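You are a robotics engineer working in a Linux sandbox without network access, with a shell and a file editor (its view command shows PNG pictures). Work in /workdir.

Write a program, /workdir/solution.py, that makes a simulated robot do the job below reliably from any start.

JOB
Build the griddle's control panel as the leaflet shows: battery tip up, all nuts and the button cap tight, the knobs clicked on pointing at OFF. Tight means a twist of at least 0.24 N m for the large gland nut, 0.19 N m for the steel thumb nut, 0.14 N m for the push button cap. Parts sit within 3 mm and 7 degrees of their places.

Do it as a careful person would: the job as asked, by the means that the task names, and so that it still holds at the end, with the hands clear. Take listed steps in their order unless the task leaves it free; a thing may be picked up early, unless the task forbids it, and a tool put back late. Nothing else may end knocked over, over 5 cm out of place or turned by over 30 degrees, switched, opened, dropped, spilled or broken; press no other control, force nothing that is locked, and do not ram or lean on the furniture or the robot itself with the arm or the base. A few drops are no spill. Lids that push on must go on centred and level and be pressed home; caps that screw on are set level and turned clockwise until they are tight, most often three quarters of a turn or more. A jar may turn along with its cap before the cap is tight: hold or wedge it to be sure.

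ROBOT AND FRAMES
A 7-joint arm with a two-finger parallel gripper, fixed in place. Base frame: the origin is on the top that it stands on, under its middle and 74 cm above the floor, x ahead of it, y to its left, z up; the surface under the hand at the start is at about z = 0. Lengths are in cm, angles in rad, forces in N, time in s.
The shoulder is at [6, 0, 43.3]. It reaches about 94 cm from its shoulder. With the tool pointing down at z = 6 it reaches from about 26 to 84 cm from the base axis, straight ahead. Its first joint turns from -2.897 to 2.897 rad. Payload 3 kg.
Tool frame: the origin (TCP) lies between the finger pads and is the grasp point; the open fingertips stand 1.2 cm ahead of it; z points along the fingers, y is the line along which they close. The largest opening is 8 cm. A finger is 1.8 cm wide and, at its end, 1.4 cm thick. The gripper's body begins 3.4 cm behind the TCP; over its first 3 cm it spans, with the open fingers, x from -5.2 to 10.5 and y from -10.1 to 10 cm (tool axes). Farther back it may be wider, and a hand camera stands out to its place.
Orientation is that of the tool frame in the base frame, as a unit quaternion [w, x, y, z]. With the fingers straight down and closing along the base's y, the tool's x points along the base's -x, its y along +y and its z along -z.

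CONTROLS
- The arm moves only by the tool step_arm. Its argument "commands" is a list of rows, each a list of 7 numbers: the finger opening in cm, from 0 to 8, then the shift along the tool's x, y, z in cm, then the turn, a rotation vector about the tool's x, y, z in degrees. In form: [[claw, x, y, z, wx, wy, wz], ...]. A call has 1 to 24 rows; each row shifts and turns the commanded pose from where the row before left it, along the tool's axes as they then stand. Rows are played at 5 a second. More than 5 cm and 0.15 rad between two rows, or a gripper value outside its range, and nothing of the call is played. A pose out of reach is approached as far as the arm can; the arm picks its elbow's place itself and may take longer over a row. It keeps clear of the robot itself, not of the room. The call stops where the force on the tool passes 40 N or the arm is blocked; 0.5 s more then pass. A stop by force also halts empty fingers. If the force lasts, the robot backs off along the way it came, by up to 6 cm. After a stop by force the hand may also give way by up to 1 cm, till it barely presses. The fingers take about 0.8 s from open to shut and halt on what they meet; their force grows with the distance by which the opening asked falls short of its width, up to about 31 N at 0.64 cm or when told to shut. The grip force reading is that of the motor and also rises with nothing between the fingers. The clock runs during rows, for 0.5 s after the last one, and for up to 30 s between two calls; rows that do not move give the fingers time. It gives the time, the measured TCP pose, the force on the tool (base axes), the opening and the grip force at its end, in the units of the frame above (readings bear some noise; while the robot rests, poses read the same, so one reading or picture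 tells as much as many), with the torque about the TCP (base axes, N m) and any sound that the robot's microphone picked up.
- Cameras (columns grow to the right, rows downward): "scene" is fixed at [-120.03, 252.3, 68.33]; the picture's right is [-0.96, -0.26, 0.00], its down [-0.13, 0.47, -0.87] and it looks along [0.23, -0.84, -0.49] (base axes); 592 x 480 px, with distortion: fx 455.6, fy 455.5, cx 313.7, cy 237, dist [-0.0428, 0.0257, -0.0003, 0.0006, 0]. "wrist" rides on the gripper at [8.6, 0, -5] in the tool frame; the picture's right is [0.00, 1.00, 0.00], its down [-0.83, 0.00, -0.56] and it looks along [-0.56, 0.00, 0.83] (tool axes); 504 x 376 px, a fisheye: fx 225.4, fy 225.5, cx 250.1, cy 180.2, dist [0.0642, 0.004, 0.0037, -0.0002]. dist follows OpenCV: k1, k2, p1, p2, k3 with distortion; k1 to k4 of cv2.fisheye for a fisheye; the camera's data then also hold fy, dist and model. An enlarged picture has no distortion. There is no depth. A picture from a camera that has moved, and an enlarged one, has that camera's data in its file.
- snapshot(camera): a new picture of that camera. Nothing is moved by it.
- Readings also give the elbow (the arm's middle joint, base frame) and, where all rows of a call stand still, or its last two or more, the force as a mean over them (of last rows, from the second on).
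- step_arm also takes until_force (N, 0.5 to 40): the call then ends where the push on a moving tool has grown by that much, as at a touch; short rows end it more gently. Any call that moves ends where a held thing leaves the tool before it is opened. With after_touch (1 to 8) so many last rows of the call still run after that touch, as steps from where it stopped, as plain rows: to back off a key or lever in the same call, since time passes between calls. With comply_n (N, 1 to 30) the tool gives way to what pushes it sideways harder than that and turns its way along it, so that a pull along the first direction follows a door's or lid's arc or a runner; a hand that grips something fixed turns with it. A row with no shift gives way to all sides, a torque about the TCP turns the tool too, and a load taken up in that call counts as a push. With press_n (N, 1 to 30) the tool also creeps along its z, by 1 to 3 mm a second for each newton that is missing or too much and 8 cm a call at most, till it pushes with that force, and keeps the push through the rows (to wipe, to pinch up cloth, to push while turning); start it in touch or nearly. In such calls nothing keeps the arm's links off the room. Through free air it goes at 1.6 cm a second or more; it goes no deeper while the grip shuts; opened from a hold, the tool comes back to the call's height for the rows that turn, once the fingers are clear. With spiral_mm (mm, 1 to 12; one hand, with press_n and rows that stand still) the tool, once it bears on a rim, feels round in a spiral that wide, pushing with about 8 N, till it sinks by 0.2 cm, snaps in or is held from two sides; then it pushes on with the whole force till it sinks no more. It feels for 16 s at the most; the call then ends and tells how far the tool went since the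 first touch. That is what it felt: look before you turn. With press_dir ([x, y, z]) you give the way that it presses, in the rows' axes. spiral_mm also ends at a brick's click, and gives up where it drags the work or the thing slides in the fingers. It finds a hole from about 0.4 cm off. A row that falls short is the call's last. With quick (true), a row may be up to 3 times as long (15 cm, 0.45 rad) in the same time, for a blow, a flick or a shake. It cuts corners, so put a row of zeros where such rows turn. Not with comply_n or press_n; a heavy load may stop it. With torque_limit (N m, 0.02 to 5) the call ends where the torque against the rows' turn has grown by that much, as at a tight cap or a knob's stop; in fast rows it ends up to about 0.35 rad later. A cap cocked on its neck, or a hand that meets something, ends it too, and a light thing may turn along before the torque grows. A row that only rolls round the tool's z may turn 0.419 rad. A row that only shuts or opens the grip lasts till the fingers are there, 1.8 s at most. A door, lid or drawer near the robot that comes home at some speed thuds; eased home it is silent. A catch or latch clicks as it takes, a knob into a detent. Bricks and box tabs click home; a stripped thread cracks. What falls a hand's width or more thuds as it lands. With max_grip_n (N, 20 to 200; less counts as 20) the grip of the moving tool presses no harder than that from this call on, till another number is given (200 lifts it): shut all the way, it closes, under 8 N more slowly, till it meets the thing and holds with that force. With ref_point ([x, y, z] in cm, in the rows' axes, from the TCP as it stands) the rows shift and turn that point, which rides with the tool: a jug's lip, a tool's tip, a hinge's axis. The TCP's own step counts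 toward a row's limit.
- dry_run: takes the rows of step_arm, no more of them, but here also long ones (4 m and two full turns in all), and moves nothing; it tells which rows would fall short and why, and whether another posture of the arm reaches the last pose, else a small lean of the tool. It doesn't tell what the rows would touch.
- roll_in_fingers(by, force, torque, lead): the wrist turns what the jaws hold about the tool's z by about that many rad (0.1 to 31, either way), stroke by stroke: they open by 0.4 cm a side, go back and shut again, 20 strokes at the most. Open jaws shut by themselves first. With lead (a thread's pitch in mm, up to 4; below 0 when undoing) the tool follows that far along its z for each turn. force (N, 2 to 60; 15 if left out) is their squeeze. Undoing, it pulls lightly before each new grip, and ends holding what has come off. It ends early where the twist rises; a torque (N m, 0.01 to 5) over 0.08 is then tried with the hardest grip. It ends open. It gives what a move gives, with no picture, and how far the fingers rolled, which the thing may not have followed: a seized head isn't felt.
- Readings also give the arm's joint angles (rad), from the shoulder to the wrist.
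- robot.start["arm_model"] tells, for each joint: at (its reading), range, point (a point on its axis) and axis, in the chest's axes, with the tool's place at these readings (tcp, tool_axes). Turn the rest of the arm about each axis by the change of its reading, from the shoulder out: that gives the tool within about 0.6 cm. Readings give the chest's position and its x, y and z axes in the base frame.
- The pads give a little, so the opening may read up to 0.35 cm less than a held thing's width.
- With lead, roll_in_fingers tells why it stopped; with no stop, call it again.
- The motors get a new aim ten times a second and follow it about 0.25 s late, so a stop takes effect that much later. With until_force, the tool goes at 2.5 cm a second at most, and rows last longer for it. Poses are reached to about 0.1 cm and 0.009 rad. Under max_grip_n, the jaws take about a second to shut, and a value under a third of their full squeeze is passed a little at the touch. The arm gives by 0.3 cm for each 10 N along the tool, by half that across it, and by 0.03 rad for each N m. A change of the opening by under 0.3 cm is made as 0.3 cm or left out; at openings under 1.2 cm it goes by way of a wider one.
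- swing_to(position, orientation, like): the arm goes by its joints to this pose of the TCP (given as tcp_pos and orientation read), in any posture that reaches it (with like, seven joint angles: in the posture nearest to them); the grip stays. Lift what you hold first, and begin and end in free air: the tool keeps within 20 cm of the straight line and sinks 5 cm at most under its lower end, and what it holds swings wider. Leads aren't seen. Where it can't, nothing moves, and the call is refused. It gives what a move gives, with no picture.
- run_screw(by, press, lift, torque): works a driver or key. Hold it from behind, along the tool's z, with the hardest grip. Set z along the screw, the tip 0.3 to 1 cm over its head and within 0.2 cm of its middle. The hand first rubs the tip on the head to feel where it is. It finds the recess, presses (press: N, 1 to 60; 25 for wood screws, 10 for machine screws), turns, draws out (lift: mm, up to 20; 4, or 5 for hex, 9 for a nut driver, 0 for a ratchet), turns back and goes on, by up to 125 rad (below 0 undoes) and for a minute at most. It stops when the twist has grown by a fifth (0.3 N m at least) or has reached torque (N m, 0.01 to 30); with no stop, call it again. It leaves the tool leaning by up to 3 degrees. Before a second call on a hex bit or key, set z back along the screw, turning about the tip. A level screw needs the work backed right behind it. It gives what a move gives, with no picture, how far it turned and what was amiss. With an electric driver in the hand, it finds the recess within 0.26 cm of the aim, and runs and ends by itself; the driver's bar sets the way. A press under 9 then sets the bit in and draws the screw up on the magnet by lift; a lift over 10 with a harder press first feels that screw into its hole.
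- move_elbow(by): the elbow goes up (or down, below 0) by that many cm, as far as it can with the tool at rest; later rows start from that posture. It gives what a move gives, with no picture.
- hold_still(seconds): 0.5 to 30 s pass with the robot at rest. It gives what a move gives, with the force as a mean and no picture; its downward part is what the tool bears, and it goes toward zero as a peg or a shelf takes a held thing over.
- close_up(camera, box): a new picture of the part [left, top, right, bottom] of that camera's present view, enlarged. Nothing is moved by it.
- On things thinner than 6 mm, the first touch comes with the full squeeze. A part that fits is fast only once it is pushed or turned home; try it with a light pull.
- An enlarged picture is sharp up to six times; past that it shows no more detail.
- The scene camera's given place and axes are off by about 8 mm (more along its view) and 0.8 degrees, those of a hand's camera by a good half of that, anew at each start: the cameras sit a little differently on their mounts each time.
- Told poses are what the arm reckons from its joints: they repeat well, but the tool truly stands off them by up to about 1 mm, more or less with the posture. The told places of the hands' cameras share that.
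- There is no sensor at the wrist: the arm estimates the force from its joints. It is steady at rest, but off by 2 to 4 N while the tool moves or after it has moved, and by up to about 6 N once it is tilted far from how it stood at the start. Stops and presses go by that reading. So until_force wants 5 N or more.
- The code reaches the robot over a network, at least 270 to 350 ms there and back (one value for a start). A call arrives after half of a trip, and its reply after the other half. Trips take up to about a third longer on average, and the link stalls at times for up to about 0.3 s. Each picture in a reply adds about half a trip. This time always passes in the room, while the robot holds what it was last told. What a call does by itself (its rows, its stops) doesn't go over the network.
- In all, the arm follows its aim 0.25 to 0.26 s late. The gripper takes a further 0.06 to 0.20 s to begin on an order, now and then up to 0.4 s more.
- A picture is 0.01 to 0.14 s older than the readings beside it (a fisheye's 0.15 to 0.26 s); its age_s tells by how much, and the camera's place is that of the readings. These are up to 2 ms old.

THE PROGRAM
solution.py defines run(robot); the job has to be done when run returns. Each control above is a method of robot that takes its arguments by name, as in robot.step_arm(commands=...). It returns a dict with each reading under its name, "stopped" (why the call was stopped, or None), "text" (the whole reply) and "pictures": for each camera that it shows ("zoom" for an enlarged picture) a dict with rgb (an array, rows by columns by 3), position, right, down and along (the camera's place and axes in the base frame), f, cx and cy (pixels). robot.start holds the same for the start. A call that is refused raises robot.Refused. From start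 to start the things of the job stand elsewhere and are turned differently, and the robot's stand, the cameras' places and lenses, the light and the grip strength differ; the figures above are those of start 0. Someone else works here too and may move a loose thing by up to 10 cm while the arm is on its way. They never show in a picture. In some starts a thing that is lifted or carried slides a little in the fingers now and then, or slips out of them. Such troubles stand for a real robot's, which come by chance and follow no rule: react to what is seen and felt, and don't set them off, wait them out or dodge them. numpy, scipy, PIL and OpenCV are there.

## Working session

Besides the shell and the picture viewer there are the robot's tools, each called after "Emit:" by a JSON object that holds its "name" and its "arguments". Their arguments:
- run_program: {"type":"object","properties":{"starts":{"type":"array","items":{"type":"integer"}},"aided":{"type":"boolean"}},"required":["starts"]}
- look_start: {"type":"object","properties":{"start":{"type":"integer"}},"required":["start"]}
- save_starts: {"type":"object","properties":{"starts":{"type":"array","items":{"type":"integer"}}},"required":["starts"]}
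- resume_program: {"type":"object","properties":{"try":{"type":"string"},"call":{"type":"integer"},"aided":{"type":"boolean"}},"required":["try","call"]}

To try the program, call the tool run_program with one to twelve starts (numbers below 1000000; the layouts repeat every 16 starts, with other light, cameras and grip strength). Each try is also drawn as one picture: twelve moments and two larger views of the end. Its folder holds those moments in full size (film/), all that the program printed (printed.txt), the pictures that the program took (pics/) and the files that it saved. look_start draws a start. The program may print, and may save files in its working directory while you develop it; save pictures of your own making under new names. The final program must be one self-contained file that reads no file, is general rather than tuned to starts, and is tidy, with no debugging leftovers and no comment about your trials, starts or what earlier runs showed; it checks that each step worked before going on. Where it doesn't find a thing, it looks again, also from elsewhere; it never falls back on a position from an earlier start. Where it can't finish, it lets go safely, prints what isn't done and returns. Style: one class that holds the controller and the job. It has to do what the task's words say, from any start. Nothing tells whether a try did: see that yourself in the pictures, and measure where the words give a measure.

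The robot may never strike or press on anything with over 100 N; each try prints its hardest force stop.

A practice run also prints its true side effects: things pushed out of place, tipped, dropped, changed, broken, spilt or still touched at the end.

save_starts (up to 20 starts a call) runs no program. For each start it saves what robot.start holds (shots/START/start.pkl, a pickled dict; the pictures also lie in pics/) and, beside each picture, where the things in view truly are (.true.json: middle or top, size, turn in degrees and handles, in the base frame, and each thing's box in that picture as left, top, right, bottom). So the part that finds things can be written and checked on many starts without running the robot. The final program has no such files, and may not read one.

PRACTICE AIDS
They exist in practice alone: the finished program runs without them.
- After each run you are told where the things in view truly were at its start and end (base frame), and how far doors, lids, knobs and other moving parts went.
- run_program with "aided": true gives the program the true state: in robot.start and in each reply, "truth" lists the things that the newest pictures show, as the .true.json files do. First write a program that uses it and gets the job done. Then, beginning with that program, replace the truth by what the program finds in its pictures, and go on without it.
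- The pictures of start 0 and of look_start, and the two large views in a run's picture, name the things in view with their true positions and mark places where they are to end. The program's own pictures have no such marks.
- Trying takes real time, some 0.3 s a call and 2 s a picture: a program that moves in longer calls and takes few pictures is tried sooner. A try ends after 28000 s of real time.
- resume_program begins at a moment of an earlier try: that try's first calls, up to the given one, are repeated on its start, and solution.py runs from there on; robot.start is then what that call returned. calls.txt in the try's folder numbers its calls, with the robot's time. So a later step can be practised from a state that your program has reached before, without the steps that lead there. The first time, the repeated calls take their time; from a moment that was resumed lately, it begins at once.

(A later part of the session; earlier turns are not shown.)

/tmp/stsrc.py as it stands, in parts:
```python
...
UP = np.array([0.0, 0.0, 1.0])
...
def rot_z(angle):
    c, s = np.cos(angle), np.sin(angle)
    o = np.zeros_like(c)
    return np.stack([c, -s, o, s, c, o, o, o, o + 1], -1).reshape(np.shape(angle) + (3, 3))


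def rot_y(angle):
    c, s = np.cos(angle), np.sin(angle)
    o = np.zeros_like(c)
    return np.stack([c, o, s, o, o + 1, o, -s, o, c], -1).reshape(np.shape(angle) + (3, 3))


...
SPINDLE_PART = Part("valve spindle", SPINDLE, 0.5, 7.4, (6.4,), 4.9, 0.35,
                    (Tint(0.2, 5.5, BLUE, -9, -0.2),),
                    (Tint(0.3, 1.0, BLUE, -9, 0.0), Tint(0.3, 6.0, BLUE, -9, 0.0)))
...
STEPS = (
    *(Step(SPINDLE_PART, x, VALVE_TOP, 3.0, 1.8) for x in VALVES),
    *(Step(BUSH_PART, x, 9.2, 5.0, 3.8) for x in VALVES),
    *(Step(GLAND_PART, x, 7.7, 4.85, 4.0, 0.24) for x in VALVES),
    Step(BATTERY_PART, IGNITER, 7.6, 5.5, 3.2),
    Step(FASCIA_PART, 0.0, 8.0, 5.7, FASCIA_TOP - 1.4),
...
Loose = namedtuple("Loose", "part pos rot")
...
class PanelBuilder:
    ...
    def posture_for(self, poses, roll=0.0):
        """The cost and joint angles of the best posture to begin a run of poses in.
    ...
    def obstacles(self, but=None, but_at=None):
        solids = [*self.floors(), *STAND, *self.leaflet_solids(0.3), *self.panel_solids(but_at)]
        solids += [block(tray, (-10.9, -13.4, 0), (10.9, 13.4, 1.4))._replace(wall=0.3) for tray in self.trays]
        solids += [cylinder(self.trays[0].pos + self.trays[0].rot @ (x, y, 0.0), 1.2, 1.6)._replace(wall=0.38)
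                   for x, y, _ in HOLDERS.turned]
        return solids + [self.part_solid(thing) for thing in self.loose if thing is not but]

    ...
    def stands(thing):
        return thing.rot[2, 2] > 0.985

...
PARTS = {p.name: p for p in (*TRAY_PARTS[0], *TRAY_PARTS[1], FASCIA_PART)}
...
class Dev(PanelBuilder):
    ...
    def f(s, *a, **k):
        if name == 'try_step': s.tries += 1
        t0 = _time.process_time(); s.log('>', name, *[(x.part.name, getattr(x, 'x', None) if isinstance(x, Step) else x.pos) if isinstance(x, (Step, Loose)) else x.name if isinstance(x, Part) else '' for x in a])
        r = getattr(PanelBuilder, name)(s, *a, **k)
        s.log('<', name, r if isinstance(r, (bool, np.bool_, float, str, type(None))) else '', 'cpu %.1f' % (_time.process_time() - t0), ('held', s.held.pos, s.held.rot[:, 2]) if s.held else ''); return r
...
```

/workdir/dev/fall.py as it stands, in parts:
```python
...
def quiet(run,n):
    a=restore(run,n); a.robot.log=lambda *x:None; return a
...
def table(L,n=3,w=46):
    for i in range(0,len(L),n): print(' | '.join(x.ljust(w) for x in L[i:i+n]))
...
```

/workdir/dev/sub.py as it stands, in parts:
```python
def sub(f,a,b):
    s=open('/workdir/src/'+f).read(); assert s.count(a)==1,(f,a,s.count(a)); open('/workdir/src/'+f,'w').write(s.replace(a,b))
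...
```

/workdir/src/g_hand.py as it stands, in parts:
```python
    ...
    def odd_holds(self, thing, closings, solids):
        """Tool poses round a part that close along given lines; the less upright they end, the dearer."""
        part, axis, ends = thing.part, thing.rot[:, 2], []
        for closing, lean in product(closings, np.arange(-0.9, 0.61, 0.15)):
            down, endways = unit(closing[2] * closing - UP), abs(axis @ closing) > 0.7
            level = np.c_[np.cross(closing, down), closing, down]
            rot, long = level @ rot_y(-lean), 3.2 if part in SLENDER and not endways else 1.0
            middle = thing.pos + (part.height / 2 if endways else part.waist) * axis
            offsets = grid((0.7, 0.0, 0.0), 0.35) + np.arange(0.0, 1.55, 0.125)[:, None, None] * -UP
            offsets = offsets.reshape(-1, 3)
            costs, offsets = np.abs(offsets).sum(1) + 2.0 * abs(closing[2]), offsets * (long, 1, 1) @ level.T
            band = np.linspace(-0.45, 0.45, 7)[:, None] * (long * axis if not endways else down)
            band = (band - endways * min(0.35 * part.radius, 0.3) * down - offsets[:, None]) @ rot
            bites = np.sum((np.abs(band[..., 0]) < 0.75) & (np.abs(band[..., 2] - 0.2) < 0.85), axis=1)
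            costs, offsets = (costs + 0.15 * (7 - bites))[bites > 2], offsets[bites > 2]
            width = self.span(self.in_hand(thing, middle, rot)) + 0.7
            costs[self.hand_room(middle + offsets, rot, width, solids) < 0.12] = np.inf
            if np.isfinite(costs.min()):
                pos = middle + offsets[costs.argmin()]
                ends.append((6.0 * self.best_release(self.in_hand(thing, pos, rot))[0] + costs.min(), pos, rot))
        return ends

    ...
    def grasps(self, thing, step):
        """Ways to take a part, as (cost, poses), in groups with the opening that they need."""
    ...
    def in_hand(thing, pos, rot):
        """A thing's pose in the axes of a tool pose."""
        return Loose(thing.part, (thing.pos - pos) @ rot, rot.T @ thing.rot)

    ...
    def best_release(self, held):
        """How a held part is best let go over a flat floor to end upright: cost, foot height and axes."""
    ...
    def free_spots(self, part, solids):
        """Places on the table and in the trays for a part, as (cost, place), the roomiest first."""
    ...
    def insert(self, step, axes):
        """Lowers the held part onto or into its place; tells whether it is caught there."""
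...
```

```bash
cd /workdir; cat src/e_world.py; cat dev/st.py dev/gr.py dev/story.py
```

```text
    # ------------------------------------------------------------------ what stands where

    def leaflet_solids(self, margin):
        """The leaflet on its stand, and the wall behind it."""
        if self.leaflet is None:
            return []
        pos, rot, _ = self.leaflet
        board = Solid(pos + rot @ (0.0, 7.95, 13.5), np.add((21.0, 0.3, 15.5), margin), 0.0,
                      rot @ turned_by((-0.54, 0.0, 0.0)))
        return [board, block(self.leaflet, (-21 - margin, 8, 0), (21 + margin, 40, 14)),
                block(self.leaflet, (-21 - margin, 15, 0), (21 + margin, 40, 26.5)), self.wall]

    def on_panel(self, x, z=0.0):
        return self.panel.pos + self.panel.rot @ (x, 0.0, z)

    def floors(self):
        """The flat things that a part may rest on."""
        solids = [TABLE, block(self.panel, (-15.8, -5.5, -5.0), (15.8, 5.9, 1.2))]
        solids += [block(tray, (-10.9, -13.4, -5.0), (10.9, 13.4, 0.4)) for tray in self.trays]
        return solids + [block(self.panel, (-15.2, -2.85, step.seat), (15.2, 2.85, FASCIA_TOP))
                         for step in self.fitted(FASCIA_PART)]

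    def panel_solids(self, but_at=None):
        """What stands on the manifold's plate, but for the round things at one place."""
        solids = [block(self.panel, (-4.0, 3.4, 0), (15.8, 5.3, 3.3))]
        solids += [block(self.panel, (x - 0.5, -3.5, 2.0), (x + 0.5, 3.5, 3.1)) for x in VALVES]
        rounds = [(IGNITER, 0.0, 1.2, 7.6)] + [(x, 0.0, 1.35, 4.6) for x in VALVES]
        rounds += [(x, 0.0, *size) for x in POSTS for size in ((0.8, 6.4), (0.3, 8.0))]
        rounds += [(step.x, step.seat, step.part.radius, step.part.height)
                   for step in self.done if step.part is not FASCIA_PART]
        return solids + [cylinder(self.on_panel(x, z), radius, height)
                         for x, z, radius, height in rounds if x != but_at]

    def part_solid(self, thing):
        if thing.part is FASCIA_PART:
            return block(thing, (-15.15, -2.8, 0), (15.15, 2.8, 1.4))
        return cylinder(thing.pos, thing.part.radius, thing.part.height, thing.rot)

    def obstacles(self, but=None, but_at=None):
        solids = [*self.floors(), *STAND, *self.leaflet_solids(0.3), *self.panel_solids(but_at)]
        solids += [block(tray, (-10.9, -13.4, 0), (10.9, 13.4, 1.4))._replace(wall=0.3) for tray in self.trays]
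        solids += [cylinder(self.trays[0].pos + self.trays[0].rot @ (x, y, 0.0), 1.2, 1.6)._replace(wall=0.38)
                   for x, y, _ in HOLDERS.turned]
        return solids + [self.part_solid(thing) for thing in self.loose if thing is not but]

    def load_points(self):
        """Points round the held part, in tool axes."""
        if self.held is None:
            return np.zeros((1, 3))
        solid = self.part_solid(self.held)
        half = np.add(solid.half, (solid.radius, solid.radius, 0.0))
        return solid.centre + box_points(-half, half, 1.5) @ solid.axes.T

    def hand_room(self, pos, rot, width, solids):
        """The clearance of the hand at poses; its body, which is known less well, counts as larger."""
        fingers = np.vstack([box_points(*box, 0.45) for box in self.hand_boxes(width)[:4]])
        body = self.hand_points(width, 1.0)
        return np.minimum(self.clearance(pos, rot, fingers, solids),
                          self.clearance(pos, rot, body[body[:, 2] < -3.3], solids) - 0.1)

    def screens(self):
        """The large things that may hide a part."""
        return [*STAND, *self.leaflet_solids(0.0), *self.panel_solids(), *self.floors()[4:]]

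    @staticmethod
    def is_hidden(eye, points, solids, margin=0.4):
        """Whether something stands between an eye and a point, or each of many."""
        lines = np.linspace(eye + 0 * points, points + 1.5 * unit(eye - points), 40)
        return np.any([distance_to(solid, lines).min(0) < margin for solid in solids], axis=0)

    @staticmethod
    def stands(thing):
        return thing.rot[2, 2] > 0.985

    def lose_track(self, part, place):
        """Notes that a part, which the hand does not hold, is near a place and may lie in any way."""
        self.slips.append(place)
        self.tumbled.append(part)
        self.held = None

    def fitted(self, part):
        return [step for step in self.done if step.part is part]

    def station(self, x):
        """The shape of what stands on the manifold at x, in a frame of its own."""
        turned = placed(TUBE if x == IGNITER else VALVE if x in VALVES else POST, 0.0)
        for step in self.done:
            if step.x == x and step.part is not FASCIA_PART:
                turned += placed(step.part.shape, 0.0, 0.0, step.seat)
        return Shape(turned, (), FASCIA_TOP - 0.02 if self.fitted(FASCIA_PART) else -np.inf)

    def assembly(self):
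        """The shape of the manifold with all that is fitted to it."""
        turned = sum((placed(self.station(x), x) for x in (IGNITER, *VALVES, *POSTS)), ())
        if self.fitted(FASCIA_PART):
            return Shape(turned, lifted(FASCIA.edges, FASCIA_TOP - 1.4), FASCIA_TOP - 0.02)
        return Shape(turned, MANIFOLD.edges)
import sys,pickle,glob
sys.path.insert(0,'/workdir/dev')
_s=''.join(open(f).read() for f in sorted(glob.glob('/workdir/src/[a-y]_*.py')))+'\nRESUME=None\nTRACED=[]\n'+open('/workdir/dev/harness.py').read()
open('/tmp/stsrc.py','w').write(_s); exec(compile(_s,'/tmp/stsrc.py','exec'))
from data import mont
def restore(run,n=None):
    f='/workdir/runs/%s/v%03d.pkl'%(run,n) if n else sorted(glob.glob('/workdir/runs/%s/v*.pkl'%run))[-1]
    e=pickle.load(open(f,'rb')); a=Dev.__new__(Dev); a.robot=NoRobot(); a.restore(e['state'])
    p=e['pic']; p['rgb']=cv2.imdecode(p['rgb'],1); a.v=a.view_from(p); a.truth=e['truth']
    return a
def overlay(a,v,items,k=1,gamma=0.7):
    im=cv2.resize(np.clip((v.rgb/255)**gamma*255,0,255).astype(np.uint8),None,fx=k,fy=k,interpolation=cv2.INTER_CUBIC)
    for sh,s in items:
        P,_=a.trace(v,sh,s[0],s[1],6/k); ok=a.in_sight(v,P); U=(a.project(v,P)+0.5)*k-0.5
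        for u,o in zip(U,ok):
            if np.abs(u).max()<5000: cv2.circle(im,tuple(np.round(u).astype(int).tolist()),1,(0,255,0) if o else (255,0,255),-1)
    return im
"""gr.py : which fallen parts have a grasp"""
import sys; sys.path.insert(0,'/workdir/dev')
from fall import *
def setup(c,s):
    a=quiet(c['run'],c['close'][0]); part=PARTS[c['part']]; pos,rot=s[:2]
    a.loose=[t for t in a.loose if t.part is PARTS[t.part.name]]
    if part is BUSH_PART and rot[2,2]<0: pos,rot=pos+part.height*rot[:,2],rot@rot_y(np.pi)
    if rot[2,2]>0.985: pos,rot=pos+part.height/2*(rot[:,2]-UP),LEVEL
    thing=Loose(part,pos,rot); a.loose.append(thing); return a,thing,[t for t in STEPS if t.part is part][0]
def graspable(a,thing,step):
    return any(np.isfinite(a.posture_for(poses)[0]) for ways,w in a.grasps(thing,step) for c,poses in sorted(ways,key=lambda w:w[0])[:12])
def dragged(a,thing,step):
    got=[]
    def gb(options):
        got.extend([p for c,p in sorted(options,key=lambda o:o[0]) if np.isfinite(a.posture_for(p)[0])][:1])
    a.go_to_best=gb; a.drag(thing)
    if not got: return 'nodrag'
    sh=got[0][3][0]-got[0][2][0]; a.forget(thing); t=thing._replace(pos=thing.pos+sh); a.loose.append(t)
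    return 'drag %.1f %.1f %s'%(*(sh@a.panel.rot)[:2],graspable(a,t,step))
def one(x):
    c,s=x; a,thing,step=setup(c,s); t0=time.process_time(); res='NONE'
    for g,(ways,width) in enumerate(a.grasps(thing,step)):
        ok=[]
        for cost,poses in sorted(ways,key=lambda w:w[0]):
            if np.isfinite(a.posture_for(poses)[0]): ok.append((cost,poses)); break
        if ok:
            cost,poses=ok[0]; held=a.in_hand(thing,*poses[-1]); r=a.best_release(held)
            res='g%d c%.1f tilt>%.0f'%(g,cost,np.degrees(np.arccos(np.clip(r[2][2,2],-1,1)))); break
        elif ways: res='UNREACH'
    if res in ('NONE','UNREACH'): res+=' '+dragged(a,thing,step)
    p=(thing.pos-a.panel.pos)@a.panel.rot
    return c,a.stands(thing),'%s [%.0f %.0f] %s'%(tag(c),p[0],p[1],res),time.process_time()-t0
if __name__=='__main__':
    R=[(c,s) for c,s in pickle.load(open('/tmp/lie.pkl','rb')) if s and judge(c,Sighting(*s))[0]]
    for run,n,name,pos,tilt,yaw in (('030_start3',75,'valve spindle',(38.36,-0.46,2.03),80.5,-155.8),('030_start8',174,'seal bush',(26.75,16.53,1.2),0,0),('030_start11',593,'thumb nut',(23.03,1.09,1.11),90.1,-54.9),('030_start6',378,'thumb nut',(16.24,-24.48,1.9),180,180),('030_start6',363,'thumb nut',(18.97,-22.04,0.98),46.6,-148.2),('030_start11',231,'knob',(28.98,1.58,1.39),0,136)):
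        R.append((dict(run=run,close=[n],part=name,truth=dict(tilt=tilt,centre=pos)),(np.array(pos),rot_z(np.radians(yaw))@rot_y(np.radians(tilt)))))
    with Pool(2) as p: L=p.map(one,R,1)
    table([x[2] for x in L if not (x[1] and ' g0' in x[2])],3,58); print(len(L),'none',sum('NONE' in x[2] or 'UNR' in x[2] for x in L),'cpu max %.0f'%max(x[3] for x in L))
"""story.py RUN part : one line per attempt"""
import sys,re
L=open('/workdir/runs/%s/log.txt'%sys.argv[1].replace('-','_start')).read().split('\n'); on=False; out=[]; n=''
for l in L:
    m=re.match(r'  #(\d+)',l)
    if m: n=m[1]
    if l.startswith('CHECKPOINT'): on=sys.argv[2] in l
    if not on: continue
    if l.startswith('> try_step'): out.append('#'+n)
    elif l.startswith(('KNOWN','DROP')): out[-1]+=' '+re.sub(r'\s+',' ',l.replace('KNOWN ','')[-32:])
    elif l.startswith('SLIP'): out[-1]+=' SLIP'
    elif l.startswith(('> drag','> put_down','> insert','> finish','> check_spot','> check_fascia')): out[-1]+=' '+l.split()[1].replace('check_','')
    elif l.startswith('< take'): out[-1]+=' take='+l.split()[2][0]+(re.sub(r'array|\s','',l.split('held')[1])[2:] if 'held' in l else '')
    elif 'STOP' in l and 'until=7' in l and out: out[-1]+=' touch'+n
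    elif l.startswith('     lie'): out[-1]+=' '+l.split()[3]
print('\n'.join(x[:210] for x in out))
```

```bash
cd /workdir; grep -n "def odd_holds" -A 22 /tmp/src_029/g_hand.py; python dev/story.py 031-9 valve | head -30; cat dev/fall.py | head -60
```

```text
58:    def odd_holds(self, thing, closings, solids):
59-        """Tool poses round a part that close along given lines; the less upright they end, the dearer."""
60-        part, axis, ends = thing.part, thing.rot[:, 2], []
61-        for closing, lean in product(closings, np.arange(-0.9, 0.61, 0.15)):
62-            down, endways = unit(closing[2] * closing - UP), abs(axis @ closing) > 0.7
63-            level = np.c_[np.cross(closing, down), closing, down]
64-            rot = level @ rot_y(-lean)
65-            middle = thing.pos + (part.height / 2 if endways else part.waist) * axis
66-            offsets = np.array(list(product((0.0, -0.35, 0.35), (0.0,), np.arange(0.0, -1.05, -0.125))))
67-            costs = np.abs(offsets).sum(1) + 2.0 * abs(closing[2])
68-            offsets = offsets @ level.T
69-            if part in SLENDER and not endways:
70-                offsets += np.outer(offsets @ level[:, 0], 2.2 * level[:, 0])
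71-            else:
72-                costs[np.abs(offsets @ rot[:, 0]) > 0.75] = np.inf
73-            width = self.span(self.in_hand(thing, middle, rot)) + 0.7
74-            costs[self.hand_room(middle + offsets, rot, width, solids) < 0.12] = np.inf
75-            if np.isfinite(costs.min()):
76-                pos = middle + offsets[costs.argmin()]
77-                ends.append((6.0 * self.best_release(self.in_hand(thing, pos, rot))[0] + costs.min(), pos, rot))
78-        return ends
79-
80-    def holds(self, thing, solids):
#66 e spindle [-22.4 15.5 0.4] t0 take=T([-0.08,-0.01,6.36]),([0.,0.,-1.])) insert touch89 finish
#91 e spindle [-34.4 15.6 0.4] t0 take=T([0.03,0.03,6.42]),([-0.,-0.01,-1.])) DROP valve spindle -1
#106 spot s0.73 spindle [-34.2 15.8 2.8] t106 drag take=F
#121 spot s0.74  spindle [-36.4 18.8 1.3] t93 drag take=F
#137 spot s0.73  spindle [-38.7 17.7 1.3] t93 drag take=F
#152 spot s0.71  spindle [-38. 17.7 1.3] t94 take=T([0.01,-3.76,1.44]),([-0.,1.,-0.])) put_down
#174 spot s0.32 s0.69  spindle [-28.6 -10.6 0.9] t94 drag take=F
#185  spindle [-28.6 -10.6 0.9] t94 take=T([4.74,0.04,1.29]),([-1.,-0.,-0.09])) put_down
#202 spot s0.71  spindle [-25.7 -15.9 0.8] t93 take=T([4.87,0.03,0.56]),([-1.,-0.,0.05])) put_down
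#223 spot s0.72  spindle [-18.8 -17.2 0.9] t94 drag take=F
#230  spindle [-18.8 -17.2 0.9] t94 take=T([-4.76,-0.,1.3]),([1.,-0.,-0.09])) put_down
#247 spot s0.65 lve spindle [-32. -16. 1.] t93 SLIP
#264 spot s0.74  spindle [-30.6 -15. 0.9] t93 drag take=F
#271  spindle [-30.6 -15. 0.9] t93 take=F
#282 spot s0.67  spindle [-37.1 -19.5 0.7] t92 take=T([-4.92,-0.03,0.65]),([1.,-0.,0.03])) put_down
#304 spot s0.55  spindle [-32. -15.9 0.7] t91 drag take=F
#312  spindle [-32. -15.9 0.7] t91 take=T([-4.96,0.04,0.09]),([0.99,0.,0.17])) put_down
#329 spot s0.66  spindle [-23.9 -15.8 0.8] t93 take=T([-4.88,0.01,0.57]),([1.,0.,0.06])) put_down
#351 spot s0.60  spindle [-30.3 -17.2 0.8] t94 drag take=F
#358  spindle [-30.3 -17.2 0.8] t94 take=T([4.94,-0.02,0.58]),([-1.,0.,0.08])) put_down
#374 spot s0.44 s0.71  spindle [-26.9 -17.3 0.8] t93 take=T([4.93,-0.04,0.68]),([-1.,0.01,0.06])) put_down
"""offline tests on the drop dataset: fall.py lie|sus|false"""
import os; os.environ['OMP_NUM_THREADS']=os.environ['OPENBLAS_NUM_THREADS']='1'
import sys,time; sys.path.insert(0,'/workdir/dev')
from st import *
from multiprocessing import Pool
cv2.setNumThreads(1)
def cases(fascia=False):
    out=[]
    for f in sorted(glob.glob('/workdir/runs/02[89]*/drops.pkl')+glob.glob('/workdir/runs/03*/drops.pkl')):
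        for c in pickle.load(open(f,'rb')):
            if (c['part']=='fascia')==fascia: out.append(dict(c,run=f.split('/')[-2]))
    return out
def quiet(run,n):
    a=restore(run,n); a.robot.log=lambda *x:None; return a
def tag(c): return '%s:%d %s t%d z%.1f'%(c['run'][9:],c['close'][0] if c['close'] else c['far'],c['part'].replace(' nut','')[-5:],c['truth']['tilt'],c['truth']['centre'][2])
def judge(c,seen):
    part=PARTS[c['part']]
    if seen is None: return False,'none'
    d=np.linalg.norm(seen.pos+seen.rot[:,2]*part.height/2-c['truth']['centre']); t=np.degrees(np.arccos(np.clip(seen.rot[2,2],-1,1)))
    dt=abs(t-c['truth']['tilt']); dt=min(dt,abs(180-t-c['truth']['tilt'])) if part is BUSH_PART else dt
    return d<0.4 and dt<12,'d%.1f t%.0f s%.2f'%(d,t,seen.score)
def lie(c):
    if not c['close']: return c,None,0
    A=[quiet(c['run'],n) for n in c['close'][:2]]; t0=time.process_time()
    return c,A[0].lie_of([a.v for a in A],PARTS[c['part']],c['middle']),time.process_time()-t0
def false(c):
    A=[quiet(c['run'],n) for n in c['close'][:2]]; rng=np.random.default_rng(c['far'])
    P=[p for p in PARTS.values() if p.name not in (c['part'],'fascia')]; p=P[rng.integers(len(P))]
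    seen=A[0].lie_of([a.v for a in A],p,c['middle']) if A else None
    return c,p.name,seen and tuple(seen)
def sus(c):
    a=quiet(c['run'],c['far']); part=PARTS[c['part']]; t0=time.process_time(); m=np.array(c['truth']['centre'])
    M=[s.pos+part.height/2*UP for s in a.spot(a.v,part,c['place'],20.0) if all(distance_to(a.part_solid(t),s.pos+0.5*UP)>part.radius-0.5 for t in a.loose)]+a.suspects(a.v,part)
    d=[np.linalg.norm(np.cross(unit(m-a.v.pos),u-m)) for u in M]
    rank=[i for i,x in enumerate(d) if x<0.9+0.2*part.height]
    return c,rank[0] if rank else None,len(M),time.process_time()-t0
def table(L,n=3,w=46):
    for i in range(0,len(L),n): print(' | '.join(x.ljust(w) for x in L[i:i+n]))
def _lie(c):
    c,s,t=lie(c); return c,s and tuple(s),t
if __name__=='__main__':
    with Pool(2) as p:
        if 'lie' in sys.argv:
            R=[(c,s and Sighting(*s),t) for c,s,t in p.map(_lie,cases(),1)]; pickle.dump([(c,s and tuple(s)) for c,s,t in R],open('/tmp/lie.pkl','wb'))
            J=[(c,*judge(c,s)) for c,s,t in R]
            table([tag(c)+' '+x for c,ok,x in J if not ok]); print('ok',sum(j[1] for j in J),'of',len(J),'cpu %.1f'%np.mean([r[2] for r in R]),'low scores',sorted(round(float(r[1].score),2) for r,j in zip(R,J) if j[1])[:12])
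        if 'false' in sys.argv:
            R=p.map(false,cases(),1); R=sorted([r for r in R if r[2]],key=lambda r:-r[2][2]); pickle.dump(R,open('/tmp/false.pkl','wb'))
            table(['%s as %s %.2f'%(tag(c),n[:9],s[2]) for c,n,s in R[:12]])
        if 'sus' in sys.argv:
            R=p.map(sus,cases(),1)
            table(['%s f%d rank %s/%d'%(tag(c),c['far'],r,n) for c,r,n,t in R if r!=0]); print('first',sum(r[1]==0 for r in R),'top3',sum(r[1] in (0,1,2) for r in R),'of',len(R),'cpu %.1f'%np.mean([r[3] for r in R]))
```

```bash
cd /workdir; cat dev/sub.py; python - <<'E'
import sys; sys.path.insert(0,'dev')
from sub import *
sub('src/g_hand.py','''            band = np.linspace(-0.45, 0.45, 7)[:, None] * (long * axis if not endways else down)
            band = (band - endways * min(0.35 * part.radius, 0.3) * down - offsets[:, None]) @ rot
            bites = np.sum((np.abs(band[..., 0]) < 0.75) & (np.abs(band[..., 2] - 0.2) < 0.85), axis=1)
            costs, offsets = (costs + 0.15 * (7 - bites))[bites > 2], offsets[bites > 2]
''','''            band = np.arange(-0.45 * long, 0.46 * long, 0.15)[:, None] * (down if endways else axis)
            band = (band - endways * min(0.35 * part.radius, 0.3) * down - offsets[:, None]) @ rot
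            bites = np.sum((np.abs(band[..., 0]) < 0.85) & (np.abs(band[..., 2] - 0.25) < 0.88), axis=1)
            costs, offsets = (costs + 0.15 * np.maximum(7 - bites, 0))[bites > 2], offsets[bites > 2]
''')
E
cat > dev/sl.py <<'E'
"""sl.py : lying slender parts at the put-down spots: can they be stood up"""
import sys; sys.path.insert(0,'/workdir/dev')
from fall import *
def one(x):
    run,n,name,k,turn=x
    a=quiet(run,n); part=PARTS[name]; a.variety=0; a.margin=0.05
    a.loose=[t for t in a.loose if a.stands(t)]
    a.held=Loose(part,np.array([4.9,0,0.6]),rot_y(-np.pi/2))
    spot=a.free_spots(part,a.obstacles())[k][1]; a.held=None
    rot=a.panel.rot@rot_z(turn)@rot_y(np.pi/2+(0.05 if part is SPINDLE_PART else 0))
    thing=Loose(part,spot+(0.55 if part is SPINDLE_PART else 0.71)*UP-part.height/2*rot[:,2],rot); a.loose.append(thing)
    step=[t for t in STEPS if t.part is part][0]; res='NONE'
    for g,(ways,width) in enumerate(a.grasps(thing,step)):
        ok=sorted([(c+a.posture_for(p)[0],i) for i,(c,p) in enumerate(ways)])
        if ok and np.isfinite(ok[0][0]):
            held=a.in_hand(thing,*ways[ok[0][1]][1][-1]); r=a.best_release(held)
            res='g%d c%.1f z%.2f tilt>%.0f'%(g,ok[0][0],held.rot[2,2],np.degrees(np.arccos(np.clip(r[2][2,2],-1,1)))); break
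    p=(spot-a.panel.pos)@a.panel.rot
    return '%s %s [%.0f %.0f] %.1f %s'%(run[9:],name[-4:],p[0],p[1],turn,res)
if __name__=='__main__':
    X=[(run,n,name,k,t) for run,n in (('031_start9',202),('031_start12',100)) for name in ('valve spindle','battery') for k in (0,) for t in np.arange(6)*np.pi/3]
    X=[(r,max(int(f[-7:-4]) for f in glob.glob('/workdir/runs/%s/v*.pkl'%r) if int(f.split('/v')[-1][:-4])<=n and len(f.split('/v')[-1])==7),*rest) for r,n,*rest in X]
    with Pool(2) as p: table(p.map(one,X,1),3,48)
E
time python dev/sl.py
```

```text
def sub(f,a,b):
    s=open('/workdir/src/'+f).read(); assert s.count(a)==1,(f,a,s.count(a)); open('/workdir/src/'+f,'w').write(s.replace(a,b))
def between(f,a,b,new):
    s=open('/workdir/src/'+f).read(); i=s.index(a); j=s.index(b,i) if b else len(s); open('/workdir/src/'+f,'w').write(s[:i]+new+s[j:])
9 ndle [38 15] 0.0 g0 c9.9 z0.05 tilt>89         | 9 ndle [38 15] 1.0 g0 c9.7 z-0.10 tilt>89        | 9 ndle [38 15] 2.1 g0 c9.7 z-0.10 tilt>89       
9 ndle [38 15] 3.1 g0 c10.0 z0.05 tilt>89        | 9 ndle [38 15] 4.2 g0 c10.2 z0.05 tilt>89        | 9 ndle [38 15] 5.2 g0 c10.1 z0.05 tilt>89       
9 tery [38 15] 0.0 g0 c9.8 z-0.00 tilt>89        | 9 tery [38 15] 1.0 g0 c9.6 z-0.30 tilt>89        | 9 tery [38 15] 2.1 g0 c9.6 z-0.15 tilt>89       
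9 tery [38 15] 3.1 g0 c9.9 z0.00 tilt>89         | 9 tery [38 15] 4.2 g0 c9.6 z0.30 tilt>89         | 9 tery [38 15] 5.2 g0 c9.6 z0.30 tilt>89        
12 ndle [-30 -14] 0.0 g0 c9.6 z0.05 tilt>89      | 12 ndle [-30 -14] 1.0 g0 c9.7 z0.05 tilt>89      | 12 ndle [-30 -14] 2.1 g0 c9.6 z0.05 tilt>89     
12 ndle [-30 -14] 3.1 g0 c9.6 z0.05 tilt>89      | 12 ndle [-30 -14] 4.2 g0 c9.7 z0.05 tilt>89      | 12 ndle [-30 -14] 5.2 g0 c9.6 z0.05 tilt>89     
12 tery [-30 -14] 0.0 g0 c9.5 z0.00 tilt>89      | 12 tery [-30 -14] 1.0 g0 c9.6 z0.00 tilt>89      | 12 tery [-30 -14] 2.1 g0 c9.5 z0.00 tilt>89     
12 tery [-30 -14] 3.1 g0 c9.5 z-0.00 tilt>89     | 12 tery [-30 -14] 4.2 g0 c9.6 z-0.00 tilt>89     | 12 tery [-30 -14] 5.2 g0 c9.5 z-0.00 tilt>89    Traceback (most recent call last):
  File "<stdin>", line 3, in <module>
  File "/workdir/dev/sub.py", line 2, in sub
    s=open('/workdir/src/'+f).read(); assert s.count(a)==1,(f,a,s.count(a)); open('/workdir/src/'+f,'w').write(s.replace(a,b))
      ~~~~^^^^^^^^^^^^^^^^^^^
FileNotFoundError: [Errno 2] No such file or directory: '/workdir/src/src/g_hand.py'

real	0m46.136s
user	1m28.199s
sys	0m0.341s
```

```bash
cd /workdir; python - <<'E'
import sys; sys.path.insert(0,'dev')
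from sub import *
sub('g_hand.py','''            band = np.linspace(-0.45, 0.45, 7)[:, None] * (long * axis if not endways else down)
            band = (band - endways * min(0.35 * part.radius, 0.3) * down - offsets[:, None]) @ rot
            bites = np.sum((np.abs(band[..., 0]) < 0.75) & (np.abs(band[..., 2] - 0.2) < 0.85), axis=1)
            costs, offsets = (costs + 0.15 * (7 - bites))[bites > 2], offsets[bites > 2]
''','''            band = np.arange(-0.45 * long, 0.46 * long, 0.15)[:, None] * (down if endways else axis)
            band = (band - endways * min(0.35 * part.radius, 0.3) * down - offsets[:, None]) @ rot
            bites = np.sum((np.abs(band[..., 0]) < 0.85) & (np.abs(band[..., 2] - 0.25) < 0.88), axis=1)
            costs, offsets = (costs + 0.15 * np.maximum(7 - bites, 0))[bites > 2], offsets[bites > 2]
''')
E
time python dev/sl.py
```

```text
9 ndle [38 15] 0.0 g0 c3.9 z-0.75 tilt>0         | 9 ndle [38 15] 1.0 g0 c4.3 z-0.39 tilt>0         | 9 ndle [38 15] 2.1 g0 c4.7 z-0.25 tilt>0        
9 ndle [38 15] 3.1 g0 c4.2 z-0.75 tilt>0         | 9 ndle [38 15] 4.2 g0 c5.4 z-0.25 tilt>0         | 9 ndle [38 15] 5.2 g0 c5.0 z-0.39 tilt>0        
9 tery [38 15] 0.0 g0 c3.3 z-0.78 tilt>0         | 9 tery [38 15] 1.0 g0 c3.5 z-0.43 tilt>0         | 9 tery [38 15] 2.1 g0 c9.0 z-0.15 tilt>89       
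9 tery [38 15] 3.1 g0 c3.6 z-0.78 tilt>0         | 9 tery [38 15] 4.2 g0 c5.1 z-0.43 tilt>0         | 9 tery [38 15] 5.2 g0 c4.2 z-0.43 tilt>0        
12 ndle [-30 -14] 0.0 g0 c5.0 z-0.25 tilt>0      | 12 ndle [-30 -14] 1.0 g0 c4.8 z-0.25 tilt>0      | 12 ndle [-30 -14] 2.1 g0 c4.6 z-0.39 tilt>0     
12 ndle [-30 -14] 3.1 g0 c4.2 z-0.75 tilt>0      | 12 ndle [-30 -14] 4.2 g0 c3.9 z-0.75 tilt>0      | 12 ndle [-30 -14] 5.2 g0 c4.4 z-0.75 tilt>0     
12 tery [-30 -14] 0.0 g0 c4.2 z-0.43 tilt>0      | 12 tery [-30 -14] 1.0 g0 c9.0 z0.00 tilt>89      | 12 tery [-30 -14] 2.1 g0 c3.8 z-0.43 tilt>0     
12 tery [-30 -14] 3.1 g0 c3.6 z-0.78 tilt>0      | 12 tery [-30 -14] 4.2 g0 c3.3 z-0.78 tilt>0      | 12 tery [-30 -14] 5.2 g0 c3.8 z-0.78 tilt>0     
real	0m58.907s
user	1m53.984s
sys	0m0.330s
```

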